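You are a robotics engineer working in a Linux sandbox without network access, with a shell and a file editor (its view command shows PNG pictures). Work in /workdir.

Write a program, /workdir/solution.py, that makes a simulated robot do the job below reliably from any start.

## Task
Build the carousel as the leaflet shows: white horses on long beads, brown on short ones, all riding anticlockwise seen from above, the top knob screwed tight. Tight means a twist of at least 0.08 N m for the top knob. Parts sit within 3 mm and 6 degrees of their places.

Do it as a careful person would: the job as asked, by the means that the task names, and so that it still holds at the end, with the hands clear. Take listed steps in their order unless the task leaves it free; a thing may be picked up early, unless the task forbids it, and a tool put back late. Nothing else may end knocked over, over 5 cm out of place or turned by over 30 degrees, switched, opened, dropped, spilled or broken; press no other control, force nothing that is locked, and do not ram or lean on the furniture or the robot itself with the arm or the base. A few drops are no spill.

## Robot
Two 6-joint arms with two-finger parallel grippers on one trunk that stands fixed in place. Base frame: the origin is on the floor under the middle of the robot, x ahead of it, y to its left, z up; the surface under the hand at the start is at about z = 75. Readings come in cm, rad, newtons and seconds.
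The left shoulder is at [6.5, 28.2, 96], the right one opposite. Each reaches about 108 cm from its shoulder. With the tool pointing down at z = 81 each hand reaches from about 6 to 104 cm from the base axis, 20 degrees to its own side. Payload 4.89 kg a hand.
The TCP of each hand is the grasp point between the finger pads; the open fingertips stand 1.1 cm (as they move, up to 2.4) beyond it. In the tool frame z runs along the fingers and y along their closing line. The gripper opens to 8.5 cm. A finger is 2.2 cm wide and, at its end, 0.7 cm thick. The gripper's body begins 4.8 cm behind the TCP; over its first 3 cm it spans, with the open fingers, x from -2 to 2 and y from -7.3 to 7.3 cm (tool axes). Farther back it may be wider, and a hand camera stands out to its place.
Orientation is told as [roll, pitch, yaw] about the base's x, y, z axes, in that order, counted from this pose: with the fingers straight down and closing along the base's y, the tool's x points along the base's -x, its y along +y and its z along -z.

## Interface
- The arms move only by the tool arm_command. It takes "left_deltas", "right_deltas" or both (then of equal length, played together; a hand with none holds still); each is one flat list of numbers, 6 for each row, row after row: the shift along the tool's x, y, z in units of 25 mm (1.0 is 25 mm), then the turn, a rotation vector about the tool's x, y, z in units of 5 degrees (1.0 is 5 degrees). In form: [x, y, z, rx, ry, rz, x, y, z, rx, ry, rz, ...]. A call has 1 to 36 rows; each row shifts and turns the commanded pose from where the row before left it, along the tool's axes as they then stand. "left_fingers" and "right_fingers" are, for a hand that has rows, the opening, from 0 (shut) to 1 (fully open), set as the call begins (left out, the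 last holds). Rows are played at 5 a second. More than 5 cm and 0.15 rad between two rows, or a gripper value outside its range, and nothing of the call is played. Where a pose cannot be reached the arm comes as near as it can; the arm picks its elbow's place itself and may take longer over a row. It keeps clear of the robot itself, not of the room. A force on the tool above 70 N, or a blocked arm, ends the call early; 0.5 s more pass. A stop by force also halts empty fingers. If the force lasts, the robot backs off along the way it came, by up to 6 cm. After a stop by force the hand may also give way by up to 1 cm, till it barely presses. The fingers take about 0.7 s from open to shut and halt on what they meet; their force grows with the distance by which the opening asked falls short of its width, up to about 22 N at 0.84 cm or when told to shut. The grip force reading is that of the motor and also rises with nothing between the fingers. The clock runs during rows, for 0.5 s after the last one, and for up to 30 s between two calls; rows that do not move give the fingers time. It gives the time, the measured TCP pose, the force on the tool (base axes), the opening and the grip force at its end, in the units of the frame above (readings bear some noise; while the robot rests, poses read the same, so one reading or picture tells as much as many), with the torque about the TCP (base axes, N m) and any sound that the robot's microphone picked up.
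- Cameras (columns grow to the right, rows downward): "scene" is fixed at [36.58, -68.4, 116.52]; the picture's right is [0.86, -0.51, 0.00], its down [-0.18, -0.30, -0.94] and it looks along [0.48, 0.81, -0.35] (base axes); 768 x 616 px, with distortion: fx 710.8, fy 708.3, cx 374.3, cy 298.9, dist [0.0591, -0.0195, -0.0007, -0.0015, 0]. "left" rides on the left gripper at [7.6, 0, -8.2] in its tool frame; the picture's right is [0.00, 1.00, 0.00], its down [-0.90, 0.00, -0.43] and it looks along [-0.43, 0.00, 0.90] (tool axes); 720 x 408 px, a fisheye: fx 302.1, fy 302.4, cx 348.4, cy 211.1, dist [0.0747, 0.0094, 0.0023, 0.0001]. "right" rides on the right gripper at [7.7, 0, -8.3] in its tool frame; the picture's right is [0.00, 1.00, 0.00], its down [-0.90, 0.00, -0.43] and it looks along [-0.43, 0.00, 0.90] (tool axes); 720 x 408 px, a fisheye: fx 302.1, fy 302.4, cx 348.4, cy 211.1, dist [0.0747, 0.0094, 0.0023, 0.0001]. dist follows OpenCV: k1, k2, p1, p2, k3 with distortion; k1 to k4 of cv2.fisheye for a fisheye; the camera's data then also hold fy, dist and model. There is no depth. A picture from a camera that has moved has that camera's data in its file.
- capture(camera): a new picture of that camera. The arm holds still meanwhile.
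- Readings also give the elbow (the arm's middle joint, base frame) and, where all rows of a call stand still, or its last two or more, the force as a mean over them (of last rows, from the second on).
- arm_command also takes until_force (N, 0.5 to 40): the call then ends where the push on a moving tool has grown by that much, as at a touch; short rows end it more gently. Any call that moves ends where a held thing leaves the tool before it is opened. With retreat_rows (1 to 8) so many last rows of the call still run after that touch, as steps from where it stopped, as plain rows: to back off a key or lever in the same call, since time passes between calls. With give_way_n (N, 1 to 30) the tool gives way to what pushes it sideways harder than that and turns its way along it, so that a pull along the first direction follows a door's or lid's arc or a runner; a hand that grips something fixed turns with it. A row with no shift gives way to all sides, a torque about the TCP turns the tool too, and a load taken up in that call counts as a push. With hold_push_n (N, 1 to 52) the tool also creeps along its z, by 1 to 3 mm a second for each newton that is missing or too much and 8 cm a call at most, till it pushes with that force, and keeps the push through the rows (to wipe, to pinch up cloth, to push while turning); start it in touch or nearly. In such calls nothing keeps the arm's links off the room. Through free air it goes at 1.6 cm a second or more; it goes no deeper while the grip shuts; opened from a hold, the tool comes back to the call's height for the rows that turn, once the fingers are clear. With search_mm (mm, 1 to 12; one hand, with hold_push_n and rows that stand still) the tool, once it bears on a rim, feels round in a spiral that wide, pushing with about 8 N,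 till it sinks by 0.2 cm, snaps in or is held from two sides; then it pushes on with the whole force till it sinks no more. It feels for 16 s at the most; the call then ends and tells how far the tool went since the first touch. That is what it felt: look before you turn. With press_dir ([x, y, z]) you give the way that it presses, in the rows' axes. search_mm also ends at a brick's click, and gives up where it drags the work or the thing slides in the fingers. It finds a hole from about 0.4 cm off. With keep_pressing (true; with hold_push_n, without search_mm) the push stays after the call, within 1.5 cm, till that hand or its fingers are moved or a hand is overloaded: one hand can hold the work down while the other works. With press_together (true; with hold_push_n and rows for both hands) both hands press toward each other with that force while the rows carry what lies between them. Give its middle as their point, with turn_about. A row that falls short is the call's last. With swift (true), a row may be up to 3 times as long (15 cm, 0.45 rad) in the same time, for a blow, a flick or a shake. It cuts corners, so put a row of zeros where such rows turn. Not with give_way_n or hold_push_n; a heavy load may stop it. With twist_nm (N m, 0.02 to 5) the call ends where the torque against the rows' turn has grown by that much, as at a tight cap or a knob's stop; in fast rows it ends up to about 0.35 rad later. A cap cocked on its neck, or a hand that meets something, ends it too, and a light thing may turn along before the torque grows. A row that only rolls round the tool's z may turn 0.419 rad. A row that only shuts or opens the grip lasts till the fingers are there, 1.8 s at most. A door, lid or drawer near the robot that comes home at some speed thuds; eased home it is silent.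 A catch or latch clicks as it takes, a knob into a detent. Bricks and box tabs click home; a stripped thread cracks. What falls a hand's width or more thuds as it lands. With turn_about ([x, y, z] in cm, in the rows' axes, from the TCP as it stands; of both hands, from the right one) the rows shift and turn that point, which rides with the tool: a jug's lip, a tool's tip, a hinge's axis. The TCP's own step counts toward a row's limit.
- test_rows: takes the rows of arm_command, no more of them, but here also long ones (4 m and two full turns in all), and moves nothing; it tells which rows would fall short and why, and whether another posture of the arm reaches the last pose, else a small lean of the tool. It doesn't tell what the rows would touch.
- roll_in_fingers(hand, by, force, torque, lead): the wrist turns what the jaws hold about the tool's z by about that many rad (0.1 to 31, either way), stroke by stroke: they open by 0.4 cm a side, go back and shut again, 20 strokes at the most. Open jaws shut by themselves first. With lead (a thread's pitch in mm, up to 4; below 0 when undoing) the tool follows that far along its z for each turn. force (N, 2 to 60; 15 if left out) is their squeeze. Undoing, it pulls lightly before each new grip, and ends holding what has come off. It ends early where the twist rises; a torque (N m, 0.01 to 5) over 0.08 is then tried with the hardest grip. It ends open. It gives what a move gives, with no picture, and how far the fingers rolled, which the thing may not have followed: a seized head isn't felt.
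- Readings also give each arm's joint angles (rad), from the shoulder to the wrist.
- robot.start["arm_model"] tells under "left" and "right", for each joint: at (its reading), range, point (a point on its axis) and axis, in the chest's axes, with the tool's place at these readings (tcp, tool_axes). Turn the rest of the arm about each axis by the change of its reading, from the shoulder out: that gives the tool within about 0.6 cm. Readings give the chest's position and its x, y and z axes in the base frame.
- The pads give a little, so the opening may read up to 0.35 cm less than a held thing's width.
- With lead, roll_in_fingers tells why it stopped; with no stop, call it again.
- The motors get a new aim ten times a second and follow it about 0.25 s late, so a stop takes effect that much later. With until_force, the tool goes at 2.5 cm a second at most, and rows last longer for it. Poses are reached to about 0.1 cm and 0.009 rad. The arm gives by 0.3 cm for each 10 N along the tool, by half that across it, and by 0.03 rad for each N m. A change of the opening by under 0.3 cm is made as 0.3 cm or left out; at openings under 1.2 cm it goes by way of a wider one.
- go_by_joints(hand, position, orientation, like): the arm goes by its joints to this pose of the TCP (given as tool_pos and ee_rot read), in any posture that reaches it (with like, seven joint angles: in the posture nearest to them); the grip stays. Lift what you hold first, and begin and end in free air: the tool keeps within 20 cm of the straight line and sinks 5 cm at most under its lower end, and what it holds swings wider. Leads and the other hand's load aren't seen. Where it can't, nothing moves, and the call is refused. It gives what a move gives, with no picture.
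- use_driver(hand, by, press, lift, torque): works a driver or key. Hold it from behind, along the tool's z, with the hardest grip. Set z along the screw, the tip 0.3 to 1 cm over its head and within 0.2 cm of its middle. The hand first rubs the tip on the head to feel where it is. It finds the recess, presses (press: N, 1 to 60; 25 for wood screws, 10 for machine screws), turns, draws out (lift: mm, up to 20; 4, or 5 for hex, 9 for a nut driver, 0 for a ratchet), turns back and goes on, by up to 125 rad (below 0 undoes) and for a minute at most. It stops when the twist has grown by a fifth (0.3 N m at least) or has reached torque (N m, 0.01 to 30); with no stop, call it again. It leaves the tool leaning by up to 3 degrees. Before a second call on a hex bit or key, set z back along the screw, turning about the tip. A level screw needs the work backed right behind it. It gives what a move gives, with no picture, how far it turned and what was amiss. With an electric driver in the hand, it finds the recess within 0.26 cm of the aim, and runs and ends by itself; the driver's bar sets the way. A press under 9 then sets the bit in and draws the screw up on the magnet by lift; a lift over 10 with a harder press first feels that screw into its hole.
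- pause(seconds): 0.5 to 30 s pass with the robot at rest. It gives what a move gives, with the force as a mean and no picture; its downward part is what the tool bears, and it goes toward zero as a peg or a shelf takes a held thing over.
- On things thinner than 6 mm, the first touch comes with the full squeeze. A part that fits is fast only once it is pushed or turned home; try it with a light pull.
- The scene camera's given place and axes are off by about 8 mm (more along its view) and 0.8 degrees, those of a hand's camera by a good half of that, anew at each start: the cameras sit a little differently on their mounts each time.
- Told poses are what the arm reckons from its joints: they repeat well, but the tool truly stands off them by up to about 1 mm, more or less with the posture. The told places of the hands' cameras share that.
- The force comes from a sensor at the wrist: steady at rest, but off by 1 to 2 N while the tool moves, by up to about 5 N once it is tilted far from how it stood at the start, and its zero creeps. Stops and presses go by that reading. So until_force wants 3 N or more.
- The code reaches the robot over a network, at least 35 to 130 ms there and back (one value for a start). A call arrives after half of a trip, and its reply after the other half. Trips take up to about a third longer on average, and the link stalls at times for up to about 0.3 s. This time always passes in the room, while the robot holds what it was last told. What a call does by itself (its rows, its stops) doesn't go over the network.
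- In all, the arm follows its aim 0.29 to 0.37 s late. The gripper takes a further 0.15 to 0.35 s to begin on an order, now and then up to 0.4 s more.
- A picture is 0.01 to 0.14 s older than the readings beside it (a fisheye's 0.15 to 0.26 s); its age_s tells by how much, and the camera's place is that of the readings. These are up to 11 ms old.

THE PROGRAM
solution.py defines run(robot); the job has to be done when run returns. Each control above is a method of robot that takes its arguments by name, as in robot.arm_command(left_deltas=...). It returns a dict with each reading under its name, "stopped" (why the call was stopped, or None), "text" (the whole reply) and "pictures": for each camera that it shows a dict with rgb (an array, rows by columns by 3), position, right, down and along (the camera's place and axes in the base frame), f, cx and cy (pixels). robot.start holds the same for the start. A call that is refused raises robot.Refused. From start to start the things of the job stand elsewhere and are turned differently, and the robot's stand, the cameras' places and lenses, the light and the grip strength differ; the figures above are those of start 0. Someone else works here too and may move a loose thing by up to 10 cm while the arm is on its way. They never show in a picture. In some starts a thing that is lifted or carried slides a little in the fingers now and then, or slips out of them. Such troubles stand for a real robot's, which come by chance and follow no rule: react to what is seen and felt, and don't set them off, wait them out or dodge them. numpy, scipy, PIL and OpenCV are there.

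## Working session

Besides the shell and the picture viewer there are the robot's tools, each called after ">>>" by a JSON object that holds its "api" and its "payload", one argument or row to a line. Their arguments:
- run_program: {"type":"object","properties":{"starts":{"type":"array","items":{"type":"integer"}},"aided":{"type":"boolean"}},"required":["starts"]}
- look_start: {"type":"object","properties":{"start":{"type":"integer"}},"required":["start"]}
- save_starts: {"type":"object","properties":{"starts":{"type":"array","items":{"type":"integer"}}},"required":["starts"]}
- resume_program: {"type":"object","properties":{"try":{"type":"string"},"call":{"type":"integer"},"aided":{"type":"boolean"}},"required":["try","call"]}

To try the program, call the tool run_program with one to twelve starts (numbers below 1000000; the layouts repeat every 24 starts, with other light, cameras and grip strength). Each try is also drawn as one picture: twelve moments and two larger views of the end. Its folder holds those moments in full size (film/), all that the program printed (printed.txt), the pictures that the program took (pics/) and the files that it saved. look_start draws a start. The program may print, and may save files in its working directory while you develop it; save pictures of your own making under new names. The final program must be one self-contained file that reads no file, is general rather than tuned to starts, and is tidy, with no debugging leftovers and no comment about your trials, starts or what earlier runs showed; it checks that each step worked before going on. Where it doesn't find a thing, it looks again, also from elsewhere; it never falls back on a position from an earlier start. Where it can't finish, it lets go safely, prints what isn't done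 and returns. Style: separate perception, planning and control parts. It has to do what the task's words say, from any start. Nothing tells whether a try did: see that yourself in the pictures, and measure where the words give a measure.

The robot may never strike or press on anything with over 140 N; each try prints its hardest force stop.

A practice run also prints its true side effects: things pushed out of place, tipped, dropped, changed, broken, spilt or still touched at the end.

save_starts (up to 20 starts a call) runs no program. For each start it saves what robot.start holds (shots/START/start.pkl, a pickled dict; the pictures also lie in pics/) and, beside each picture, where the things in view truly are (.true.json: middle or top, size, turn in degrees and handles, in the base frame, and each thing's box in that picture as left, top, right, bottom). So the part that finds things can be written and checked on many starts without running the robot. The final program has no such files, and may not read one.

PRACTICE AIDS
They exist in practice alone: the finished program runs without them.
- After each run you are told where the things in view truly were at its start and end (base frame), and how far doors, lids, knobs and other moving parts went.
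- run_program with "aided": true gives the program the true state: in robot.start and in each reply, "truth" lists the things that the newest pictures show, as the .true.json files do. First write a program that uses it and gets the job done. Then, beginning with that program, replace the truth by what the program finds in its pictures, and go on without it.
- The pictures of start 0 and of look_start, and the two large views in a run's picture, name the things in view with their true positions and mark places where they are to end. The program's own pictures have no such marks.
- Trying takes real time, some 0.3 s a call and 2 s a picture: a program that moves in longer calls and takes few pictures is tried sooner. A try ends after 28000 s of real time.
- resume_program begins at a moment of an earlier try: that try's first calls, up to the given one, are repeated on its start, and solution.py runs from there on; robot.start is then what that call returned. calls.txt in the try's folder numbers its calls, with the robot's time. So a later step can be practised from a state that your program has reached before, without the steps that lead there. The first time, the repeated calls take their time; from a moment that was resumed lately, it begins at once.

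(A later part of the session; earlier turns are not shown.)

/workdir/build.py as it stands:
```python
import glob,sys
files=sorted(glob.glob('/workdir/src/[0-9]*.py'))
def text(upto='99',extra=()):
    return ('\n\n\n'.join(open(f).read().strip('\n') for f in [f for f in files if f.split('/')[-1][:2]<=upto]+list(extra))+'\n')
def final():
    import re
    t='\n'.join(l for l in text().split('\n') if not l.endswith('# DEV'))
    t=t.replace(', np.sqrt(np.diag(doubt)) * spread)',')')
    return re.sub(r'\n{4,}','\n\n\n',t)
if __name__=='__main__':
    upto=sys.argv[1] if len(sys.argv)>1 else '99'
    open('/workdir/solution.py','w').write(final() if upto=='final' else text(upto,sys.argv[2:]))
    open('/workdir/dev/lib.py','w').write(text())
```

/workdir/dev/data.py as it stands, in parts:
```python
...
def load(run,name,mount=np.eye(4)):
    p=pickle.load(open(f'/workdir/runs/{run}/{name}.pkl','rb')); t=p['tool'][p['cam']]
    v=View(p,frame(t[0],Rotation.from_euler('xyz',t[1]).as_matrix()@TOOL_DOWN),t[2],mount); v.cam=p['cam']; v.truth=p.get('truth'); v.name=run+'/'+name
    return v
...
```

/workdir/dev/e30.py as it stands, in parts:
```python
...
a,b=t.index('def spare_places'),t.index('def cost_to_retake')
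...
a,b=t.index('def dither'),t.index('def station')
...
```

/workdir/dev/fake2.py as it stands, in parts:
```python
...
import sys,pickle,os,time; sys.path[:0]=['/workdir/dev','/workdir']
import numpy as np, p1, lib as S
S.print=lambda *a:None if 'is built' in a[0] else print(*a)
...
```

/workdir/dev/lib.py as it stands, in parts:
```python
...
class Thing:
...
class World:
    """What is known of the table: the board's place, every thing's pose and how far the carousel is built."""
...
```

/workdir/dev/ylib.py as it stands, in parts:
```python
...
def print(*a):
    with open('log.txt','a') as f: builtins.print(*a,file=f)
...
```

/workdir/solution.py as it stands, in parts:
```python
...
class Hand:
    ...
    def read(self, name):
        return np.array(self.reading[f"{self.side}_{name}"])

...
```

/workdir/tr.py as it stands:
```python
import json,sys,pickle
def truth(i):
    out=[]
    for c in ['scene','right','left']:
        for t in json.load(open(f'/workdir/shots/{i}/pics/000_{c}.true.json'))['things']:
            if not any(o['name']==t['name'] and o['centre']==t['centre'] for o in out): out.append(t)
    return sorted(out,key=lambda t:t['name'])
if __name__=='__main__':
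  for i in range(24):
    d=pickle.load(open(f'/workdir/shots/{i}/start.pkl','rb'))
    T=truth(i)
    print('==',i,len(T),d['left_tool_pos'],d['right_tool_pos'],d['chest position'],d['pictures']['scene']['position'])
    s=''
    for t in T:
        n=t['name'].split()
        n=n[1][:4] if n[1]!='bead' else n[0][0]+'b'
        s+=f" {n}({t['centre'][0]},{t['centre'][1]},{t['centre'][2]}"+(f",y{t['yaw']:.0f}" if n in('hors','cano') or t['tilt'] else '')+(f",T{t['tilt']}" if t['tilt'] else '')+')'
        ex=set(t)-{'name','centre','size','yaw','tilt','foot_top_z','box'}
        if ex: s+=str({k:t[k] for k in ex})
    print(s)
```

```bash
cd /workdir; ls runs | tail -30; ls shots | head -50 | tr '\n' ' '; ls shots/0 shots/0/*; python - <<'E'
import json,glob
f=glob.glob('/workdir/shots/1/**/*.true.json',recursive=True); print(f)
d=json.load(open(f[0])); print(type(d)); 
T=d['things'] if isinstance(d,dict) else d
for t in T[:30]: print({k:v for k,v in t.items() if k!='box'})
E
cat dev/data.py | head -60
```

```text
018_start69
018_start71
019_start71
020_start72
020_start75
020_start76
020_start77
020_start80
020_start81
020_start82
020_start84
020_start87
020_start88
020_start90
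020_start95
021_start82
022_start101
022_start102
022_start103
022_start104
022_start116
022_start96
022_start97
023_start198
023_start200
023_start201
023_start202
023_start203
023_start204
023_start205
0 1 10 11 12 13 14 15 16 17 18 19 2 20 21 22 23 3 4 5 6 7 8 9 shots/0/start.pkl

shots/0:
pics
start.pkl

shots/0/pics:
000_left.json
000_left.png
000_left.true.json
000_right.json
000_right.png
000_right.true.json
000_scene.json
000_scene.png
000_scene.true.json
['/workdir/shots/1/pics/000_scene.true.json', '/workdir/shots/1/pics/000_right.true.json', '/workdir/shots/1/pics/000_left.true.json']
<class 'dict'>
{'name': 'carousel deck', 'centre': [86.5, 27.0, 77.6], 'size': [15.0, 15.0, 3.4], 'yaw': -90.0, 'tilt': 0, 'foot_top_z': [75.9, 79.3]}
{'name': 'centre column', 'centre': [64.6, 14.3, 80.1], 'size': [2.8, 2.8, 8.4], 'yaw': 176.0, 'tilt': 0, 'foot_top_z': [75.9, 84.3]}
{'name': 'striped canopy', 'centre': [86.5, -28.0, 78.1], 'size': [15.4, 15.4, 4.4], 'yaw': -90.0, 'tilt': 0, 'foot_top_z': [75.9, 80.2]}
{'name': 'carousel pole', 'centre': [74.0, 24.5, 81.2], 'size': [0.8, 0.8, 10.6], 'yaw': -90.0, 'tilt': 0, 'foot_top_z': [75.9, 86.5]}
{'name': 'long bead', 'centre': [92.6, -16.6, 77.4], 'size': [1.8, 1.8, 3.0], 'yaw': 76.0, 'tilt': 0, 'foot_top_z': [75.9, 78.9]}
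{'name': 'carousel horse', 'centre': [66.3, -7.0, 78.7], 'size': [6.1, 1.5, 5.6], 'yaw': 37.0, 'tilt': 0, 'foot_top_z': [75.9, 81.5]}
{'name': 'carousel pole', 'centre': [74.0, 19.5, 81.2], 'size': [0.8, 0.8, 10.6], 'yaw': -90.0, 'tilt': 0, 'foot_top_z': [75.9, 86.5]}
{'name': 'short bead', 'centre': [66.3, -1.4, 76.6], 'size': [1.8, 1.8, 1.4], 'yaw': 136.0, 'tilt': 0, 'foot_top_z': [75.9, 77.3]}
{'name': 'carousel horse', 'centre': [86.1, -15.2, 78.7], 'size': [6.1, 1.5, 5.6], 'yaw': 29.0, 'tilt': 0, 'foot_top_z': [75.9, 81.5]}
{'name': 'carousel pole', 'centre': [74.0, 14.5, 81.2], 'size': [0.8, 0.8, 10.6], 'yaw': -90.0, 'tilt': 0, 'foot_top_z': [75.9, 86.5]}
{'name': 'long bead', 'centre': [74.0, -25.5, 77.4], 'size': [1.8, 1.8, 3.0], 'yaw': -90.0, 'tilt': 0, 'foot_top_z': [75.9, 78.9]}
{'name': 'carousel horse', 'centre': [67.1, 8.1, 78.7], 'size': [6.1, 1.5, 5.6], 'yaw': -34.0, 'tilt': 0, 'foot_top_z': [75.9, 81.5]}
{'name': 'carousel pole', 'centre': [74.0, 9.5, 81.2], 'size': [0.8, 0.8, 10.6], 'yaw': -90.0, 'tilt': 0, 'foot_top_z': [75.9, 86.5]}
{'name': 'short bead', 'centre': [97.6, -10.5, 75.7], 'size': [1.8, 1.8, 1.4], 'yaw': -68.0, 'tilt': 0, 'foot_top_z': [75.0, 76.4]}
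{'name': 'carousel horse', 'centre': [91.8, 11.5, 78.7], 'size': [6.1, 1.5, 5.6], 'yaw': -109.0, 'tilt': 0, 'foot_top_z': [75.9, 81.5]}
{'name': 'top knob', 'centre': [64.7, -29.8, 77.3], 'size': [2.8, 2.8, 3.8], 'yaw': -100.0, 'tilt': 90, 'foot_top_z': [75.9, 78.7]}
import sys,os,pickle,time,glob; sys.path[:0]=['/workdir/dev','/workdir']
from lib import *
import lib
exec(open('/workdir/dev/aid.py').read())
lib.log=lambda *a:None
def _sample(v,im,p):
    i,ok=v.lookup(p); return im.reshape(-1,*im.shape[2:])[i],ok
View.sample=_sample
from tr import truth
def load(run,name,mount=np.eye(4)):
    p=pickle.load(open(f'/workdir/runs/{run}/{name}.pkl','rb')); t=p['tool'][p['cam']]
    v=View(p,frame(t[0],Rotation.from_euler('xyz',t[1]).as_matrix()@TOOL_DOWN),t[2],mount); v.cam=p['cam']; v.truth=p.get('truth'); v.name=run+'/'+name
    return v
def survey(run):
    n=7 if run[:3] in('004','005') else 5; names={'left':[f'L{i}' for i in range(n)],'right':[f'R{i}' for i in range(n)]}
    f=f'/workdir/runs/{run}/mount.pkl'
    if not os.path.exists(f): pickle.dump({s:find_mount([load(run,n) for n in names[s]]) for s in SIDES},open(f,'wb'))
    m=pickle.load(open(f,'rb'))
    return [load(run,n,m[s]) for s in SIDES for n in names[s]],m
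def loadm(run,name,m):
    v=load(run,name); v.camera=v.told@m[v.cam]; return v
def full_truth(s,V):
    w=true_world(truth(s%24))
    for t in w.things:
        if t.kind is WHITE_HORSE:
            vals=[v.sample(v.tints[...,0],apply(t.pose,[(1.7,0,3.2),(-1.6,0,2.8)])) for v in V]
            if np.median(np.concatenate([a[b] for a,b in vals]))<0: t.kind=BROWN_HORSE
    return w
def labelled(v,w,n=400,rng=np.random.default_rng(0)):
    """ray-cast labels for random pixels near things"""
    out=[]
    for t in w.things:
        if t.kind in (LEAFLET,PEG) or (t.loose and not t.upright) or getattr(t,'t',{}).get('tilt',0)>4: continue
        pts=apply(t.pose,rng.uniform(t.kind.low-1,t.kind.high+1,(n,3)))
        val,ok=v.sample(v.tints,pts); pts=pts[ok]; val=val[ok]
        if len(pts)<10: continue
        d=unit(pts-v.eye); ts=np.arange(2,np.linalg.norm(pts-v.eye,axis=1).max()+6,.12); P=v.eye+d[:,None]*ts[:,None]
        first=np.full(len(pts),1e9); lab=np.array(['?']*len(pts),'U8'); close=np.zeros(len(pts),int); deep=np.zeros(len(pts),bool)
        for o in w.things:
            m=np.linalg.norm(P-o.middle,axis=2)<o.kind.radius+.5
            if not m.any(): continue
            L=apply(inverse(o.pose),P[m]); cols={}
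            for s in o.kind.solids:
                D=np.full(m.shape,9.); D[m]=s.distance(L); cols[s.colour]=np.minimum(cols.get(s.colour,9),D)
            for c,D in cols.items():
                close+=D.min(1)<(.3 if o.upright and o.kind is not LEAFLET else 2.5); hit=np.where((D<0).any(1),(D<0).argmax(1),1e9); b=hit<first
                first[b]=hit[b]; lab[b]=(c if o.kind not in(KNOB,) else 'knob') if o.upright and o.kind is not LEAFLET else '?'; deep[b]=D.min(1)[b]<-.17
        g=v.eye+d*((75.5-v.eye[2])/d[:,2])[:,None]; off=w.off_board(g); loc=g-w.centre
        lab[(close==0)&(off<-.7)]='board'; lab[(close==0)&(off>.9)&(g[:,0]>w.centre[0]-26)&(d[:,2]<0)]='table'
        lab[(lab=='board')&(loc[:,0]<-20.5)&(abs(loc[:,1])<8)]='label'
        k=(lab!='?')&(deep|(close==0))
        out+=list(zip(lab[k],val[k]))
    return out
def overlay(v,things,others=(),size=520,pad=14,box=None,ticks=False):
    tr=[trace(v,t,[o for o in others if o is not t and np.linalg.norm(o.middle-t.middle)>.5],np.eye(4),np.ones(6)*.01,False) for t in things]; tr=[t for t in tr if t]
    P=np.vstack([t.pixels for t in tr]) if tr else v.project(np.array([t.middle for t in things]))
    c=(P.min(0)+P.max(0))/2; h=(P.max(0)-P.min(0)).max()/2+pad
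    if box is not None: c,h=np.array(box[:2],float),box[2]
    k=size/(2*h); M=np.array([[k,0,size/2-k*c[0]],[0,k,size/2-k*c[1]]])
    im=cv2.warpAffine(v.rgb[:,:,::-1],M,(size,size),flags=cv2.INTER_CUBIC)
```

```bash
cd /workdir/dev; cat > simw.py <<'E'
import sys,glob,pickle; sys.path[:0]=['/workdir/dev','/workdir']
import lib as S, numpy as np
KINDS={k.name:k for k in S.LOOSE_KINDS+[S.BASE,S.HOLDER,S.STOP,S.PEG,S.RAILS,S.LEAFLET]}
def index():
    out={}
    for d in sorted(glob.glob('/workdir/runs/0[12]*_start*')):
        f=sorted(glob.glob(d+'/state_*.pkl'))
        if f: out[int(d.split('start')[1])%24]=f[0]
    return out
def sim(N):
    s=pickle.load(open(index()[N%24],'rb'))
    w=S.World(s['board']); w.things=[S.Thing(KINDS[n],p,l) for n,p,l in s['things']]; w.base=w.things[0]; w.carousel=[w.base]
    return w
if __name__=='__main__':
    for k,v in sorted(index().items()): 
        w=sim(k); print(k,v,sum(t.loose for t in w.things))
E
python simw.py; sed -i 's/import numpy as np, p1, lib as S/import numpy as np, simw as p1, lib as S/' fake2.py
```

```text
0 /workdir/runs/022_start96/state_0034.pkl 16
1 /workdir/runs/022_start97/state_0034.pkl 16
2 /workdir/runs/018_start50/state_0034.pkl 16
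3 /workdir/runs/020_start75/state_0034.pkl 16
4 /workdir/runs/020_start76/state_0034.pkl 16
5 /workdir/runs/022_start101/state_0034.pkl 16
6 /workdir/runs/023_start198/state_0034.pkl 16
7 /workdir/runs/022_start103/state_0034.pkl 16
8 /workdir/runs/023_start200/state_0034.pkl 16
9 /workdir/runs/023_start201/state_0034.pkl 16
10 /workdir/runs/023_start202/state_0034.pkl 16
11 /workdir/runs/023_start203/state_0034.pkl 16
12 /workdir/runs/023_start204/state_0034.pkl 16
13 /workdir/runs/023_start205/state_0034.pkl 16
14 /workdir/runs/018_start62/state_0034.pkl 16
15 /workdir/runs/020_start87/state_0034.pkl 16
16 /workdir/runs/020_start88/state_0034.pkl 16
17 /workdir/runs/018_start65/state_0034.pkl 16
18 /workdir/runs/020_start90/state_0034.pkl 16
19 /workdir/runs/018_start67/state_0034.pkl 16
20 /workdir/runs/022_start116/state_0034.pkl 16
21 /workdir/runs/018_start69/state_0034.pkl 16
22 /workdir/runs/015_start70/state_0034.pkl 16
23 /workdir/runs/020_start95/state_0034.pkl 16
```

```bash
cd /workdir; python build.py 99 dev/aid2.py; cd dev; (SEED=1 OMP_NUM_THREADS=1 timeout 560 python fake2.py 0,1,2,3,4,5,6,7,8,9,10,11 > /tmp/dA.txt 2>&1 &  SEED=1 OMP_NUM_THREADS=1 timeout 560 python fake2.py 12,13,14,15,16,17,18,19,20,21,22,23 > /tmp/dB.txt 2>&1; wait); cut -c1-220 /tmp/dA.txt /tmp/dB.txt | head -70
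```

```text
0 clock 1359 calls 730 pics 84 cpu 19 {'FETCH': 18, 'DRAG': 6, 'ASIDE': 2, 'RIGHT': 4, 'ROUND': 2} ["HEADING 0 ('right', (45, 60), np.float64(0.4259600776383796))"] [] 
1 clock 1440 calls 765 pics 84 cpu 20 {'FETCH': 17, 'DRAG': 9, 'ASIDE': 1, 'RIGHT': 4, 'ROUND': 2} ["HEADING 1 ('right', (48, 50), np.float64(0.4739081838151774))"] [] 
2 clock 1475 calls 791 pics 87 cpu 22 {'FETCH': 18, 'DRAG': 9, 'ASIDE': 2, 'RIGHT': 4, 'ROUND': 2} ["HEADING 2 ('left', (-47, 50), np.float64(0.4881575631928298))"] [] 
3 clock 1348 calls 721 pics 79 cpu 19 {'FETCH': 16, 'DRAG': 7, 'ASIDE': 0, 'RIGHT': 4, 'ROUND': 2} ["HEADING 3 ('right', (45, 50), np.float64(0.48356391524366377))"] [] 
4 clock 1467 calls 768 pics 86 cpu 25 {'FETCH': 17, 'DRAG': 11, 'ASIDE': 1, 'RIGHT': 4, 'ROUND': 2} ["HEADING 0 ('right', (48, 50), np.float64(0.449736160723924))"] [] 
5 clock 1469 calls 804 pics 89 cpu 22 {'FETCH': 18, 'DRAG': 11, 'ASIDE': 2, 'RIGHT': 4, 'ROUND': 2} ["HEADING 1 ('right', (48, 50), np.float64(0.47912577422687985))"] [] 
6 clock 1374 calls 738 pics 82 cpu 19 {'FETCH': 17, 'DRAG': 7, 'ASIDE': 1, 'RIGHT': 4, 'ROUND': 2} ["HEADING 2 ('left', (-45, 60), np.float64(0.42410218412124184))"] [] 
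7 clock 1456 calls 787 pics 91 cpu 27 {'FETCH': 20, 'DRAG': 7, 'ASIDE': 4, 'RIGHT': 4, 'ROUND': 2} ["HEADING 3 ('left', (-45, 55), np.float64(0.4239384003950037))"] [] 
8 clock 1397 calls 750 pics 85 cpu 20 {'FETCH': 18, 'DRAG': 7, 'ASIDE': 2, 'RIGHT': 4, 'ROUND': 2} ["HEADING 0 ('right', (45, 50), np.float64(0.49271563376354083))"] [] 
9 clock 1394 calls 752 pics 84 cpu 20 {'FETCH': 17, 'DRAG': 9, 'ASIDE': 1, 'RIGHT': 4, 'ROUND': 2} ["HEADING 1 ('left', (-48, 50), np.float64(0.44329281929070186))"] [] 
10 clock 1470 calls 790 pics 90 cpu 24 {'FETCH': 19, 'DRAG': 9, 'ASIDE': 3, 'RIGHT': 4, 'ROUND': 2} ["HEADING 2 ('left', (-48, 60), np.float64(0.45226414851316693))"] [] 
11 clock 1425 calls 766 pics 88 cpu 22 {'FETCH': 19, 'DRAG': 7, 'ASIDE': 3, 'RIGHT': 4, 'ROUND': 2} ["HEADING 3 ('left', (-45, 60), np.float64(0.4288892212771143))"] [] 
12 clock 1262 calls 698 pics 79 cpu 20 {'FETCH': 16, 'DRAG': 7, 'ASIDE': 0, 'RIGHT': 4, 'ROUND': 2} ["HEADING 0 ('right', (45, 50), np.float64(0.5244171429010214))"] [] 
13 clock 1510 calls 808 pics 92 cpu 23 {'FETCH': 19, 'DRAG': 11, 'ASIDE': 3, 'RIGHT': 4, 'ROUND': 2} ["HEADING 1 ('right', (48, 50), np.float64(0.45180875888925476))"] [] 
14 clock 1468 calls 776 pics 87 cpu 20 {'FETCH': 18, 'DRAG': 9, 'ASIDE': 2, 'RIGHT': 4, 'ROUND': 2} ["HEADING 2 ('left', (-47, 50), np.float64(0.5175990740607188))"] [] 
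15 clock 1374 calls 740 pics 85 cpu 20 {'FETCH': 18, 'DRAG': 7, 'ASIDE': 2, 'RIGHT': 4, 'ROUND': 2} ["HEADING 3 ('left', (-45, 50), np.float64(0.48109380086899994))"] [] 
16 clock 1403 calls 743 pics 84 cpu 24 {'FETCH': 17, 'DRAG': 9, 'ASIDE': 1, 'RIGHT': 4, 'ROUND': 2} ["HEADING 0 ('right', (48, 50), np.float64(0.44518700626256846))"] [] 
17 clock 1495 calls 802 pics 93 cpu 23 {'FETCH': 20, 'DRAG': 9, 'ASIDE': 4, 'RIGHT': 4, 'ROUND': 2} ["HEADING 1 ('left', (-48, 50), np.float64(0.4425228514465203))"] [] 
18 clock 1329 calls 741 pics 87 cpu 18 {'FETCH': 19, 'DRAG': 6, 'ASIDE': 3, 'RIGHT': 4, 'ROUND': 2} ["HEADING 2 ('left', (-90, 50), np.float64(0.7846423101521123))"] [] 
19 clock 1453 calls 785 pics 91 cpu 21 {'FETCH': 20, 'DRAG': 7, 'ASIDE': 4, 'RIGHT': 4, 'ROUND': 2} ["HEADING 3 ('right', (45, 50), np.float64(0.4842541910312816))"] [] 
20 clock 1407 calls 769 pics 91 cpu 30 {'FETCH': 20, 'DRAG': 7, 'ASIDE': 4, 'RIGHT': 4, 'ROUND': 2} ["HEADING 0 ('right', (65, 50), np.float64(0.61951209476066))"] [] 
21 clock 1585 calls 863 pics 98 cpu 30 {'FETCH': 21, 'DRAG': 11, 'ASIDE': 5, 'RIGHT': 4, 'ROUND': 2} ["HEADING 1 ('right', (48, 50), np.float64(0.4788827888771378))"] [] 
22 clock 1423 calls 776 pics 86 cpu 25 {'FETCH': 18, 'DRAG': 8, 'ASIDE': 2, 'RIGHT': 4, 'ROUND': 2} ["HEADING 2 ('left', (-47, 60), np.float64(0.48773776847486244))"] [] 
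23 clock 1426 calls 784 pics 91 cpu 21 {'FETCH': 20, 'DRAG': 7, 'ASIDE': 4, 'RIGHT': 4, 'ROUND': 2} ["HEADING 3 ('right', (45, 50), np.float64(0.4521622770555549))"] [] 
```

```bash
cd /workdir; python build.py final; python -c "import ast;ast.parse(open('solution.py').read());print('parses')"; wc -l solution.py; grep -n "DEV\|log(\|show(\|keep(\|note_world\|attach\|open(\|pickle\|traceback" solution.py; awk 'length>120' solution.py | wc -l; python -m pyflakes solution.py 2>&1 | head; python - <<'E'
import ast,re,collections
src=open('/workdir/solution.py').read(); t=ast.parse(src)
words=collections.Counter(re.findall(r'[A-Za-z_]\w*',src))
for n in ast.walk(t):
    if isinstance(n,(ast.FunctionDef,ast.ClassDef)) and words[n.name]<2: print('unused def',n.name)
for n in t.body:
    if isinstance(n,ast.Assign):
        for x in ast.walk(n.targets[0]):
            if isinstance(x,ast.Name) and words[x.id]<2: print('unused const',x.id)
for f in ast.walk(t):
    if isinstance(f,ast.FunctionDef):
        st={x.id for x in ast.walk(f) if isinstance(x,ast.Name) and isinstance(x.ctx,ast.Store)}|{a.arg for a in f.args.args}
        ld={x.id for x in ast.walk(f) if isinstance(x,ast.Name) and isinstance(x.ctx,ast.Load)}
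        u=st-ld-{'_','self'}
        if u: print('unused local',f.name,u)
E
```

```text
parses
2345 solution.py
619:        logs = np.log(cv2.GaussianBlur(self.rgb.astype(np.float32), (0, 0), 0.8) + 12)
638:                     (np.log(saturation), np.log(saturations, dtype=np.float32), 0.45),
0
python3.13: No module named pyflakes
unused def __post_init__
unused local fit_for_standing {'pinch'}
```

```bash
cd /workdir; cat src/30_camera.py src/35_fit.py
```

```text
# =============================================================================
# PERCEPTION: pictures, the camera's mount and colours
# =============================================================================

LENS_RADIUS = 365
GLARE = 226                 # from this pixel value on, white things lose their tint
WORK_AREA = np.stack(np.meshgrid(np.arange(64, 97, 0.7), np.arange(-36, 37, 0.7), [BOARD_TOP]), -1).reshape(-1, 3)
COLOURS = {  # ranges of hue (degrees), saturation and brightness
    "blue": ((112, 134), (0.5, 9), (-9, 9)),
    "teal": ((148, 166), (0.65, 9), (-9, 9)),
    "purple": ((30, 56), (0.3, 9), (-9, 9)),
    "red": ((-39, -25), (0.7, 9), (-9, 9)),
    "brown": ((-58, -46), (0.45, 1.0), (-9, -0.35)),
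    "wood": ((-72, -58), (0.3, 0.75), (-0.65, 9)),
    "gold": ((-78, -63), (0.7, 9), (-9, 9)),
    "yellow": ((-87, -79), (1.0, 9), (-9, 9)),
    "white": ((-90, -50), (0.095, 0.2), (-0.3, 9)),
    "steel": ((-180, 180), (0.001, 0.3), (-9, 9)),
}


class View:
    """A picture of a hand's fisheye camera, with the pose of the hand that took it."""

    def __init__(self, picture, tool, opening, mount=np.eye(4)):
        self.rgb, self.tool, self.opening = np.asarray(picture["rgb"]), tool, opening
        self.focal, self.centre = np.array([picture["f"], picture["fy"]]), np.array([picture["cx"], picture["cy"]])
        self.lens = np.r_[1.0, picture["dist"][:4]]
        axes = Rotation.from_matrix(np.stack([picture["right"], picture["down"], picture["along"]], 1))
        self.told = frame(picture["position"], axes.as_matrix())
        self.camera = self.told @ mount
        self.gripper = gripper_balls(opening)
        self.gripper = self.gripper[self.gripper[:, 0] < 2.5]
        self.shades = {}

    @property
    def eye(self):
        return origin(self.camera)

    def bent(self, angle):
        return angle * np.polynomial.polynomial.polyval(angle ** 2, self.lens)

    def project(self, points):
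        local = (points - self.eye) @ self.camera[:3, :3]
        across = np.hypot(local[..., 0], local[..., 1]) + 1e-9
        scale = self.bent(np.arctan2(across, local[..., 2])) / across
        return self.centre + self.focal * local[..., :2] * scale[..., None]

    def local_rays(self, pixels):
        flat = (pixels - self.centre) / self.focal
        angles = np.linspace(0, 1.6, 2000)
        angle = np.interp(np.linalg.norm(flat, axis=-1), self.bent(angles), angles)[..., None]
        return np.concatenate([unit(flat) * np.sin(angle), np.cos(angle)], -1)

    def in_frame(self, pixels):
        inside = ((pixels > 1) & (pixels < np.array(self.rgb.shape[1::-1]) - 2)).all(-1)
        return inside & (np.linalg.norm(pixels - self.centre, axis=-1) < LENS_RADIUS)

    def behind_fingers(self, points):
        """Which of the points (n, 3) the hand hides."""
        centres = apply(self.tool, self.gripper[:, :3]) - self.eye
        reach = np.linalg.norm(points - self.eye, axis=1)[:, None]
        along = np.minimum(unit(points - self.eye) @ centres.T, reach)
        gaps = (centres ** 2).sum(1) - 2 * along * (unit(points - self.eye) @ centres.T) + along ** 2
        return (gaps < self.gripper[:, 3] ** 2).any(1)

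    def clear(self):
        """Mask of the pixels that show the room and not the hand or the lens's rim."""
        pixels = np.stack(np.meshgrid(np.arange(self.rgb.shape[1]), np.arange(self.rgb.shape[0])), -1)
        mask = self.in_frame(pixels).astype(np.uint8)
        centres = apply(self.tool, self.gripper[:, :3])
        sizes = 1.15 * self.focal[0] * self.gripper[:, 3] / np.linalg.norm(centres - self.eye, axis=1)
        for (u, v), size in zip(np.clip(self.project(centres), -2000, 2000), sizes):
            cv2.circle(mask, (int(u), int(v)), int(size + 1), 0, -1)
        return mask

    def lookup(self, points):
        """Flat indices of the pixels nearest to points, and which of them are in clear view."""
        pixels = np.clip(self.project(points) + 0.5, 0, np.array(self.rgb.shape[1::-1]) - 1).astype(np.int32)
        index = pixels[..., 1] * self.rgb.shape[1] + pixels[..., 0]
        return index, self.clear.ravel()[index] > 0

    def tints(self):
        """Brightness, red-green and blue-yellow of each pixel, as log ratios to the board's colour."""
        logs = np.log(cv2.GaussianBlur(self.rgb.astype(np.float32), (0, 0), 0.8) + 12)
        tints = logs @ np.array([[1 / 3, 1, -0.5], [1 / 3, -1, -0.5], [1 / 3, 0, 1]], np.float32)
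        index, seen = self.lookup(WORK_AREA)
        values = tints.reshape(-1, 3)[index[seen]] if seen.sum() > 50 else tints[self.clear > 0]
        trials = values[::len(values) // 200 + 1]
        near = (np.abs(trials[:, None] - values[None, ::4]) < (0.25, 0.05, 0.05)).all(2)
        greyness = np.exp(-np.maximum(0, -0.25 - trials[:, 2]) * 5 - np.maximum(0, -0.1 - trials[:, 1]) * 20)
        return tints - np.median(values[::4][near[np.argmax(near.sum(1) * greyness)]], axis=0)

    def shade(self, colour):
        """How well each pixel matches a colour, from 0 to 1."""
        if colour == "striped":
            return np.maximum(self.shade("red"), self.shade("white"))
        if colour not in self.shades:
            self.shades = dict(list(self.shades.items())[-2:])
            brightness, a, b = np.moveaxis(self.tints, -1, 0)
            saturation = np.hypot(a, b) + 1e-3
            hues, saturations, brightnesses = COLOURS[colour]
            ramps = ((np.degrees(np.arctan2(b, a)), hues, 2.5 + 1.5 / saturation),
                     (np.log(saturation), np.log(saturations, dtype=np.float32), 0.45),
                     (brightness, brightnesses, 0.25))
            self.shades[colour] = np.prod([np.clip(1 + np.minimum(value - low, high - value) / soft, 0, 1)
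                                           for value, (low, high), soft in ramps], 0)
            if colour == "white":
                glare = np.clip((self.rgb.mean(2, dtype=np.float32) - GLARE) / 14, 0, 1)
                self.shades[colour] = np.maximum(self.shades[colour], glare)
        return self.shades[colour]

    def slopes(self):
        smooth = cv2.GaussianBlur(self.rgb.astype(np.float32), (0, 0), 0.6)
        return cv2.Scharr(smooth, -1, 1, 0, scale=1 / 32), cv2.Scharr(smooth, -1, 0, 1, scale=1 / 32)


def find_mount(views):
    """How a camera truly sits against its told pose, from features matched between its pictures."""
    features = []
    for view in views:
        grey = cv2.createCLAHE(2.0, (6, 4)).apply(cv2.cvtColor(view.rgb, cv2.COLOR_RGB2GRAY))
        sift = cv2.SIFT_create(1500, contrastThreshold=0.02, enable_precise_upscale=True)
        points, marks = sift.detectAndCompute(grey, cv2.erode(view.clear, np.ones((25, 25), np.uint8)))
        pixels = np.array([point.pt for point in points])
        features.append((view.local_rays(pixels), np.sqrt(marks / marks.sum(1, keepdims=True))))
    pairs, rays = [], []
    for i, j in itertools.combinations(range(len(views)), 2):
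        likeness = features[i][1] @ features[j][1].T
        best, ranked = likeness.argmax(1), np.sort(likeness, 1)
        good = (likeness.argmax(0)[best] == np.arange(len(best))) & (1 - ranked[:, -1] < 0.7 * (1 - ranked[:, -2]))
        pairs += [(i, j)] * good.sum()
        rays += list(zip(features[i][0][good], features[j][0][best[good]]))
    pairs, rays, told = np.array(pairs), np.array(rays), np.array([view.told for view in views])

    def mount(x):
        return frame(x[:3], rotation_of(x[3:]))

    def misses(x):
        cameras = (told @ mount(x))[pairs]
        lines = np.einsum("nkij,nkj->nki", cameras[..., :3, :3], rays)
        normals = np.cross((origin(cameras[:, 1]) - origin(cameras[:, 0]))[:, None], lines)
        return views[0].focal[0] * (normals[:, 0] * lines[:, 1]).sum(1) / np.sqrt((normals ** 2).sum((1, 2)))

    x, usual = np.zeros(6), np.repeat([1.0, 0.02], 3)
    for scale, cut in ((3, 15), (1, 4), (0.4, 2)):
        kept = np.abs(misses(x)) < cut
        x = least_squares(lambda x: np.r_[misses(x)[kept], 0.4 * x / usual], x,
                          loss="cauchy", f_scale=scale, x_scale=usual).x
    return mount(x)
# =============================================================================
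# PERCEPTION: fitting a part's shape to the edges in pictures
# =============================================================================

def pierced(solids, pose, eye, points, near, far, depth):
    """Which rays from eye through points go deeper than depth into a solid, between near and far beyond the points."""
    points, eye = apply(inverse(pose), points), apply(inverse(pose), [eye])
    rays = unit(points - eye) + 1e-9
    hit = np.zeros(len(points), bool)
    for solid in solids:
        ends = np.sort([(solid.low - points) / rays, (solid.high - points) / rays], axis=0)
        first, last = np.maximum(ends[0].max(1), near), np.minimum(ends[1].min(1), far)
        rows = np.nonzero((first < last) & ~hit)[0]
        if len(rows):
            steps = np.linspace(first[rows], last[rows], 3 + min(int((last - first)[rows].max() / 0.12), 60), axis=1)
            hit[rows] = (solid.distance(points[rows, None] + steps[..., None] * rays[rows, None]) < -depth).any(1)
    return hit


def unhidden(view, thing, points, others):
    """Which points of a thing are in the picture, with neither the hand nor another thing before them."""
    seen = view.in_frame(view.project(points)) & ~view.behind_fingers(points)
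    for other in others:
        lines = np.array([thing.middle, other.middle]) - view.eye
        cones = np.arcsin(np.minimum(1.0, (thing.kind.radius, other.kind.radius) / np.linalg.norm(lines, axis=1)))
        if other is not thing and seen.any() and (angle_between(*lines) < cones.sum() or cones.max() > 1.5):
            reach = np.linalg.norm(points[seen] - view.eye, axis=1)
            seen[seen] = ~pierced(other.kind.solids, other.pose, view.eye, points[seen], -reach, -0.3, -0.03)
    return seen


@dataclass
class Trace:
    """Places on a part's edges as one view shows them, each with the nearby edges of the picture."""
    outer: np.ndarray       # on the outline against another colour
    levers: np.ndarray      # pixels along the normal for each unit of the pose's six freedoms
    offsets: np.ndarray     # of the picture's edges along the normal
    weights: np.ndarray


def visible_edges(view, thing, others):
    """Points, tangents and outward directions of the edges in view; their colours, and which are outlines."""
    eye = apply(inverse(thing.pose), [view.eye])[0]
    spacing = 3.5 * np.linalg.norm(eye - thing.kind.middle) / view.focal[0]
    parts = [solid.edges(eye, spacing) for solid in thing.kind.solids]
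    colours = np.repeat([solid.colour for solid in thing.kind.solids], [len(part) for part in parts])
    edges = np.concatenate(parts)
    points = apply(thing.pose, edges[:, 0])
    tangents, outward = (unit(edges[:, i]) @ thing.pose[:3, :3].T for i in (1, 2))
    across = np.cross(tangents, unit(points - view.eye))
    seen = (np.linalg.norm(across, axis=1) > 0.3) & unhidden(view, thing, points, others)
    across = unit(across) * np.sign((across * outward).sum(1))[:, None]
    seen[seen] = ~pierced(thing.kind.solids, thing.pose, view.eye, points[seen], -99, -0.1, 0.035)
    outer = seen.copy()
    for colour in set(colours):
        alike, rows = [s for s in thing.kind.solids if s.colour == colour], np.nonzero(seen & (colours == colour))[0]
        beside = edges[rows, 0] + 0.2 * unit(edges[rows, 2])
        seen[rows] = np.min([solid.distance(beside) for solid in alike], 0) > 0.16
        close, far = (pierced(alike, thing.pose, view.eye, points[rows] + gap * across[rows], -99, 99, 0.0)
                      for gap in (0.035, 0.7 * spacing))
        outer[rows] = ~far
        seen[rows] &= far | ~close
    return points[seen], across[seen], colours[seen], outer[seen]


def trace(view, thing, others, pivot, spread, wide):
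    points, across, colours, outer = visible_edges(view, thing, others)
    if len(points) < 4:
        return None
    pixels = view.project(points)
    rates = (view.project(points[:, None] + 0.01 * np.eye(3)) - pixels[:, None]) / 0.01
    tangents = unit(np.einsum("ni,nij->nj", np.cross(across, points - view.eye), rates))
    normals = tangents[:, ::-1] * (1, -1)
    normals *= np.sign(np.einsum("ni,nij,nj->n", across, rates, normals))[:, None]
    pull = np.einsum("nij,nj->ni", rates, normals)
    levers = np.c_[pull @ pivot[:3, :3], np.cross(points - origin(pivot), pull) @ pivot[:3, :3]] * spread

    reach = int(np.clip(2.7 * np.linalg.norm(levers, axis=1).max() * wide, 3, 50)) + 3
    steps = np.arange(-reach, reach + 0.1, 0.5)
    spots = (pixels[:, None] + steps[:, None] * normals[:, None]).astype(np.float32)
    slopes = np.stack([cv2.remap(image, spots, None, cv2.INTER_CUBIC) for image in view.slopes], -1)
    steep, askew = (((slopes * way[:, None, None]).sum(-1) ** 2).sum(-1) for way in (normals, tangents))
    slope = np.sqrt(steep)
    shade = np.zeros_like(slope)
    for colour in set(colours):
        shade[colours == colour] = cv2.remap(view.shade(colour), spots[colours == colour], None, cv2.INTER_LINEAR)
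    inside = np.maximum(np.roll(shade, 3, 1), np.roll(shade, 6, 1))
    outside = np.minimum(np.roll(shade, -4, 1), np.roll(shade, -7, 1))
    fitting = np.where(outer[:, None], (0.12 + 0.88 * inside) * (1 - 0.6 * outside),
                       0.05 + 0.45 * np.maximum(inside, outside))
    before, after = np.roll(slope, 1, 1), np.roll(slope, -1, 1)
    peak = (slope > before) & (slope >= after) & (np.abs(steps) <= reach - 3)
    weights = peak * fitting * steep / (steep + 25) * np.clip(1.2 - 2 * askew / (steep + 1), 0, 1)
    offsets = steps + 0.25 * (after - before) / np.maximum(2 * slope - before - after, 1e-6)
    best = np.argsort(-weights, 1)[:, :6]
    offsets, weights = np.take_along_axis(offsets, best, 1), np.take_along_axis(weights, best, 1)
    return Trace(outer, levers, offsets, weights)


def best_shift(traces, start, wide):
    """The change of pose, in units of its spread, that lays the traces best on the picture's edges."""
    levers, offsets, weights = map(np.concatenate, zip(*[(t.levers, t.offsets, t.weights) for t in traces]))
    worth = min(1.0, 80 / len(levers))

    def matches(shifts, blur, rows=slice(None)):
        misses = offsets[rows] - ((shifts - start) @ levers[rows].T)[..., None]
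        return weights[rows] * np.exp(-0.5 * (misses / blur) ** 2)

    def scores(shifts, blur, rows=slice(None)):
        return matches(shifts, blur, rows).max(2).mean(1) * len(levers) * worth - 0.5 * (shifts ** 2).sum(1)

    blur, shifts = 1.3, start[None]
    if wide:
        blur = max(1.3, 0.3 * np.median(np.linalg.norm(levers, axis=1)))
        trials = 1.2 * RANDOM.normal(size=(900, 6)) * np.abs(levers).any(0)
        sample = slice(None, None, len(levers) // 200 + 1)
        shifts = np.vstack([start, trials[np.argsort(-scores(trials, blur, sample))[:12]]])
    for blur in np.geomspace(blur, 0.7, 10):
        shares = matches(shifts, blur)
        shares *= worth / blur ** 2 / (0.35 + shares.sum(2, keepdims=True))
        stiffness = np.einsum("sn,ni,nj->sij", shares.sum(2), levers, levers, optimize=True) + np.eye(6)
        pull = (shares * (offsets + (levers @ start)[:, None])).sum(2) @ levers
        shifts = np.linalg.solve(stiffness, pull[..., None])[..., 0]
    return shifts[np.argmax(scores(shifts, 0.9))]


@dataclass
class Fit:
    pose: np.ndarray
    support: float = 0.0    # share of the part's visible edges that the pictures bear out
    seen: float = 0.0       # how much of its edges is in view

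    def __str__(self):  # DEV
        return f"[sup {self.support:.2f} n {self.seen:.0f}]"  # DEV


def fit(thing, views, others, pivot, spread):
    """The pose near the thing's own that suits the views; spread is its freedom along and about the pivot's axes."""
    trial, shift = Thing(thing.kind, thing.pose), np.zeros(6)
    others = [other for other in others if other is not thing]
    for wide in (True, False, False):
        traces = [t for t in (trace(view, trial, others, pivot, spread, wide) for view in views) if t]
        if not traces:
            return Fit(thing.pose)
        last, shift = shift, best_shift(traces, shift, wide)
        motion = frame((shift * spread)[:3], rotation_of((shift * spread)[3:]))
        trial.pose = pivot @ motion @ inverse(pivot) @ thing.pose
        if not wide and max(np.abs(t.levers @ (shift - last)).max() for t in traces) < 0.7:
            break
    outer = np.concatenate([t.outer for t in traces])
    misses = np.concatenate([t.offsets - (t.levers @ (shift - last))[:, None] for t in traces])
    strengths = np.minimum(1.0, np.concatenate([t.weights for t in traces]) / np.where(outer, 0.5, 0.25)[:, None])
    hits, counts = (strengths * np.exp(-(misses / 1.3) ** 4)).max(1), np.where(outer, 1.0, 0.5)
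    return Fit(trial.pose, hits @ counts / (counts.sum() + 2), counts.sum())
```

```bash
cd /workdir; cat src/40_find.py src/45_close.py
```

```text
# =============================================================================
# PERCEPTION: finding parts anywhere on the table
# =============================================================================

HULL_CELL = 0.3
HULL_HEIGHTS = np.array([0.25, 0.6, 0.95, 1.3, 1.8, 2.3, 2.8, 3.3, 3.9, 4.5, 5.1])
TABLE_AREA = (np.array([-29.0, -50.0]), np.array([21.0, 50.0]))
BASE_AREA = (np.array([-20.0, -28.0]), np.array([20.0, 28.0]))
ON_GROUND = np.array([0.3, 0.3, 0.02, 0.005, 0.005, 0.08])
PROPPED = np.array([0.35, 0.35, 0.25, 0.1, 0.1, 0.12])


class Hull:
    """A grid of cells over the ground, and how far the views agree that each has a colour."""

    def __init__(self, world, views, area, ground):
        spans = [np.arange(low, high, HULL_CELL) for low, high in zip(*area)]
        self.ground = apply(world.board, np.stack(np.meshgrid(*spans, [0.0], indexing="ij"), -1)[:, :, 0])
        self.ground[..., 2] = ground(self.ground)
        self.world = world
        cells = self.ground + HULL_HEIGHTS[:, None, None, None] * UP
        self.views, self.lookups = views, [view.lookup(cells) for view in views]
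        self.witnesses = np.sum([seen for _, seen in self.lookups], 0, np.float32) + 0.6

    def candidates(self, kind, count):
        """For the places where the part's shape fills its colour best: a score and the likeliest poses."""
        votes = (view.shade(kind.colour).ravel()[index] * seen for view, (index, seen) in zip(self.views, self.lookups))
        full = (sum(votes) / self.witnesses) ** 2
        span = np.arange(-int(kind.radius / HULL_CELL) - 3, int(kind.radius / HULL_CELL) + 4) * HULL_CELL
        cells = np.stack(np.meshgrid(HULL_HEIGHTS, span, span, indexing="ij"), -1)[..., [1, 2, 0]]
        poses, scores = kind.resting(np.radians(15)), []
        for pose in poses:
            local = apply(inverse(pose), cells)
            depth = np.min([solid.distance(local) for solid in kind.solids if solid.colour == kind.colour], 0)
            inside, shell = depth < 0.03, (depth > 0.4) & (depth < 0.9)
            kernel = (inside / inside.sum() - shell / shell.sum()).astype(np.float32)
            scores.append(sum(cv2.filter2D(layer, -1, k, borderType=cv2.BORDER_CONSTANT)
                              for layer, k in zip(full, kernel) if k.any()))
        scores = np.array(scores)
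        best, found = scores.max(0), []
        for thing in self.world.things:
            if thing.kind in (LEAFLET, DECK, CANOPY):
                best[thing.distance(self.ground + 0.3 * UP) < 0] = 0
        for _ in range(count):
            i, j = np.unravel_index(best.argmax(), best.shape)
            if best[i, j] < 0.04:
                break
            near = np.s_[max(0, i - 4):i + 5, max(0, j - 4):j + 5]
            local = scores[:, near[0], near[1]].reshape(len(poses), -1)
            options = shifted(poses, self.ground[near].reshape(-1, 3)[local.argmax(1)])[np.argsort(-local.max(1))]
            likely = options[:(local.max(1) > 0.7 * best[i, j]).sum()]
            standing = options[options[:, 2, 2] > 0.9][:1]
            found.append((best[i, j], np.concatenate([standing, likely]) if kind.radius < 2.5 else likely))
            best[np.linalg.norm(self.ground - self.ground[i, j], axis=2) < max(1.5, 0.6 * kind.radius)] = 0
        return found


def unlike(kind, poses, most):
    """The first few poses that differ clearly from one another."""
    kept = []
    for pose in poses:
        if len(kept) < most and all(kind.turn_between(pose, other) > (0.2 if kind is DECK else 0.6) for other in kept):
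            kept.append(pose)
    return kept


def best_views(views, thing, count=5):
    """The nearest views that have a thing in their clear part."""
    showing = [view for view in views if view.lookup(thing.middle[None])[1][0]]
    return sorted(showing, key=lambda view: np.linalg.norm(view.eye - thing.middle))[:count]


def measure_loose(world, thing, views):
    """Fit a part that stands, lies or leans near its pose."""
    views = best_views(views, thing)
    result = fit(thing, views, world.things, frame(thing.middle), PROPPED)
    free = Thing(thing.kind, result.pose)
    level = Thing(thing.kind, world.settled(free, free.stance))
    lean = np.linalg.norm(spin_between(free.pose, level.pose))
    if lean < 0.04 + 0.2 / thing.kind.radius and abs(level.middle[2] - free.middle[2]) < 0.35:
        result = fit(level, views, [t for t in world.things if t is not thing], frame(thing.middle), ON_GROUND)
    return result


def is_taken(world, thing):
    """Whether other things already fill a good share of this one's place."""
    cells = np.stack(np.meshgrid(*np.linspace(thing.kind.low, thing.kind.high, 9).T), -1).reshape(-1, 3)
    cells = apply(thing.pose, cells[thing.kind.distance(cells) < 0.05])
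    return (np.min([other.distance(cells) for other in world.things], 0) < -0.1).mean() > 0.12


def best_fit(fits, good):
    """The best of some fits, which are only worked out until a good one turns up."""
    best = None
    for result in fits:
        best = result if best is None or result.support > best.support + 0.02 else best
        if best.support > good:
            break
    return best


def find_parts(world, views):
    """Replace what the world knows of the loose parts by what the views show."""
    world.things = [thing for thing in world.things if not thing.loose]
    hull = Hull(world, views, TABLE_AREA, world.ground)
    for kind in LOOSE_KINDS:
        lacking, doubtful = kind.count - len(world.of(kind, loose=False)), []
        for score, poses in hull.candidates(kind, kind.count + 6) if lacking else ():
            things = [Thing(kind, pose) for pose in unlike(kind, poses, 6 if kind.period else 4)]
            if len(world.of(kind)) < lacking and not is_taken(world, things[0]):
                result = best_fit((measure_loose(world, thing, views) for thing in things), good=0.7)
                thing, trust = Thing(kind, result.pose), result.support * min(1.0, result.seen / 100)
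                log("   cand", kind.name, round(float(score), 2), round(float(result.support), 2), result.seen, thing.middle, round(float(thing.pose[2, 2]), 2))  # DEV
                if trust > 0.62 and not is_taken(world, thing):
                    world.things.append(thing)
                elif trust > 0.38:
                    doubtful.append((trust + score, thing))
        for _, thing in sorted(doubtful, key=lambda entry: -entry[0]):
            if len(world.of(kind)) < lacking and not is_taken(world, thing):
                world.things.append(thing)


def find_board(views):
    """A world that holds the base and the board's fixtures, or None if the base isn't seen."""
    guess = World(frame((85.0, 0.0, BOARD_TOP)))
    for _, poses in Hull(guess, views, BASE_AREA, lambda points: BOARD_TOP).candidates(BASE, 2):
        base = Thing(BASE, poses[0])
        result = fit(base, best_views(views, base, 8), [], base.pose, np.array([0.4, 0.4, 0, 0, 0, 0]))
        if result.support > 0.35:
            return World(result.pose)
    return None


def find_leaflet(world, views):
    """Move the world's leaflet to where the views show it."""
    leaflet = world.of(LEAFLET, loose=False)[0]
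    views = sorted(views, key=lambda view: np.linalg.norm(view.eye - origin(leaflet.pose)))[:4]
    guesses = [leaflet.pose @ frame((0, y, 0)) for y in (0, -4, 4, -8, 8, -12, 12)]
    spread = np.array([1.2, 1.5, 0, 0, 0, 0.04])
    result = best_fit((fit(Thing(SHEET, pose), views, [], pose, spread) for pose in guesses), good=0.85)
    log("leaflet", result, origin(result.pose), np.degrees(bearing(axis(result.pose, 0))))  # DEV
    if result.support > 0.35:
        leaflet.pose = result.pose
# =============================================================================
# PERCEPTION: close looks with the working hand's camera
# =============================================================================

TRUSTED = 0.33
LEANING_IN_HOLDER = np.array([0.07, 0.07, 0.02, 0.04, 0.04, 0.0])
LEANING_IN_SOCKET = np.array([0.04, 0.04, 0.02, 0.05, 0.05, 0.0])
SLID = np.array([0.3, 0.1, 0.3, 0.04, 0.1, 0.04])
SWUNG = np.array([0.25, 0.2, 0.25, 0.1, 0.1, 0.1])


def examine(world, thing, view):
    """A loose part's pose from close by, or None if it isn't where it was."""
    others = [other for other in world.things if other is not thing]
    poses = [thing.pose]
    if thing.kind is SHORT_BEAD:
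        foot = thing.middle * (1, 1, 0) + UP * world.ground(thing.middle[None])[0]
        poses = unlike(thing.kind, [thing.pose, *shifted(thing.kind.resting(np.pi / 4), foot)], 5)
    spread = ON_GROUND * (1, 1, 1, 1, 1, max(1.0, 5 / thing.kind.radius) if not thing.upright else 1)
    trials = [Thing(thing.kind, pose) for pose in poses]
    result = best_fit((fit(trial, [view], others, frame(thing.middle), spread) for trial in trials), good=0.7)
    if thing.kind is POLE and thing.upright and np.linalg.norm(origin(result.pose) - origin(thing.pose)) > 0.22:
        result = fit(thing, [view], others, frame(origin(thing.pose)), LEANING_IN_HOLDER)
    log("   examine", thing.kind.name, result, Thing(thing.kind, result.pose).middle - thing.middle)  # DEV
    return result.pose if result.support > TRUSTED + 0.07 else None


def strayed(world, view, near):
    """The loose parts round a point that are in plain view but no longer at their places."""
    gone = []
    for thing in world.things:
        if thing.loose and 0.1 < np.linalg.norm(thing.middle - near) < 18 + thing.kind.radius:
            result = fit(thing, [view], world.things, frame(thing.middle), ON_GROUND)
            log("   near", thing.kind.name, result) if result.support < 0.45 else None  # DEV
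            if result.seen > 25 and result.support < 0.22:
                gone.append(thing)
    return gone


def likelier(usual, other):
    """Of two fits the first, unless the other is clearly better; the more it is turned, the clearer."""
    turn = angle_between(axis(usual.pose, 2), axis(other.pose, 2))
    return other if other.support > usual.support + 0.12 + 0.2 * min(turn, 0.5) else usual


def measure_held(view, kind, pinch, in_hand):
    """A held part's pose in the tool's frame, or None if it isn't in the fingers."""
    thing = Thing(kind, view.tool @ in_hand)
    pivot = frame(apply(thing.pose, [pinch.centre])[0], view.tool[:3, :3])
    turn = np.clip(0.008 * kind.radius, 0.012, 0.035)
    steady = np.array([0.15, 0.08 if kind.round else 0.2, 0.15, turn, turn, turn])
    result = fit(thing, [view], [], pivot, steady)
    log("   held", kind.name, result, origin(inverse(thing.pose) @ result.pose), np.degrees(rotation_vector((inverse(thing.pose) @ result.pose)[:3, :3])))  # DEV
    if result.support < 0.62:
        slid = [Thing(kind, shifted(turned(thing.pose, origin(pivot), about(axis(pivot, 1), swing)), -drop * UP))
                for drop in (0.2, 0.9) for swing in (0, -0.2, 0.2, -0.4, 0.4)]
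        other = best_fit((fit(trial, [view], [], pivot, SLID) for trial in slid), good=0.75)
        log("   slid?", other, origin(inverse(thing.pose) @ other.pose), np.degrees(rotation_vector((inverse(thing.pose) @ other.pose)[:3, :3])))  # DEV
        result = likelier(result, other)
    if result.support < 0.5 and kind.period:
        swung = [Thing(kind, turned(thing.pose, origin(pivot), about(way, swing)))
                 for swing in (0.25, -0.25, 0.5, -0.5, 0.8, -0.8) for way in (UP, axis(pivot, 0), axis(pivot, 2))]
        other = best_fit((fit(trial, [view], [], pivot, SWUNG) for trial in swung), good=0.65)
        log("   swung?", other, origin(inverse(thing.pose) @ other.pose), np.degrees(rotation_vector((inverse(thing.pose) @ other.pose)[:3, :3])))  # DEV
        result = likelier(result, other)
    return inverse(view.tool) @ result.pose if result.support > TRUSTED - 0.08 else None


def measure_spindle(world, view):
    """The top of the spindle, or None. The world's carousel follows what is seen."""
    top = world.centre + SPINDLE_TOP * UP
    guide = (world.of(CANOPY, loose=False) or [world.base])[0]
    result = fit(guide, [view], world.things, frame(top), np.array([0.2, 0.2, 0.03, 0.005, 0.005, 0]))
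    log("   spindle", result, apply(result.pose @ inverse(guide.pose), [top])[0])  # DEV
    if result.support < TRUSTED:
        return None
    seen = apply(result.pose @ inverse(guide.pose), [top])[0]
    world.move_carousel(seen - top)
    return seen


def measure_deck(world, view, doubt=0.05):
    """The deck's pose, or None. The world's carousel follows what is seen."""
    deck = world.deck
    result = fit(deck, [view], world.things, deck.pose, np.array([0.2, 0.2, 0.04, 0.006, 0.006, doubt]))
    log("   deck", result, origin(result.pose), np.degrees(bearing(axis(inverse(deck.pose) @ result.pose, 0))))  # DEV
    if result.support < TRUSTED:
        return None
    world.move_carousel(origin(result.pose) - origin(deck.pose), bearing(axis(inverse(deck.pose) @ result.pose, 0)))
    return result.pose


def measure_pole(world, views, socket):
    """The top of a pole, which has some play in its socket, or None."""
    pole = Thing(POLE, world.seat(POLE, socket))
    others = [thing for thing in world.things if thing is not world.stacks[socket][0]]
    result = fit(pole, views, others, frame(origin(pole.pose) + POLE_PIVOT * UP), LEANING_IN_SOCKET)
    log("   pole", result, apply(result.pose, [POLE.height * UP])[0], "lean", result.pose[:2, 2] * 10)  # DEV
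    return apply(result.pose, [POLE.height * UP])[0] if result.support > TRUSTED - 0.08 else None


def measure_entry(world, view, kind, socket):
    """The point where a part is to meet the spindle, its socket or its pole, or None."""
    if socket is None:
        return measure_spindle(world, view)
    deck = measure_deck(world, view)
    if kind is POLE:
        return None if deck is None else apply(deck @ SOCKETS[socket], [SOCKET_TOP * UP])[0]
    return measure_pole(world, [view], socket)


def measure_seated(world, views, thing):
    """How far a part that should be home is turned from its pose, or None if it isn't seen there."""
    turn = 0.1 if thing.kind.period else 0.0
    spread = np.array([0.15, 0.15, 0.12, 0.02, 0.02, turn])
    result = fit(thing, best_views(views, thing) or views, world.things, frame(thing.middle), spread)
    log("   seated", thing.kind.name, result, origin(result.pose) - origin(thing.pose), np.degrees(rotation_vector(result.pose[:3, :3] @ thing.pose[:3, :3].T)))  # DEV
    if result.support < TRUSTED - 0.08 or result.pose[2, 3] > thing.pose[2, 3] + 0.35:
        return None
    return 0.0 if thing.kind.round else bearing(axis(inverse(thing.pose) @ result.pose, 0))


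def find_deck_again(world, views):
    """Bring the world's carousel to the place and the turn that the views show."""
    deck = world.deck
    views, spread = best_views(views, deck), np.array([0.2, 0.2, 0.02, 0.003, 0.003, 0.08])
    turns = about(UP, (0, 0.25, -0.25, 0.5, -0.5, 0.75))
    trials = [Thing(DECK, pose) for pose in turned(deck.pose, world.centre, turns)]
    others = [thing for thing in world.things if thing not in world.carousel]
    fits = [fit(trial, views, others, deck.pose, spread) for trial in trials]
    result = max(fits, key=lambda entry: entry.support + 0.03 * (entry is fits[0]))
    log("   deck again", [str(f) for f in fits], np.degrees(bearing(axis(inverse(deck.pose) @ result.pose, 0))))  # DEV
    if result.support > TRUSTED:
        turn = bearing(axis(inverse(deck.pose) @ result.pose, 0))
        world.move_carousel(origin(result.pose) - origin(deck.pose), wrap(turn, DECK.period))
```

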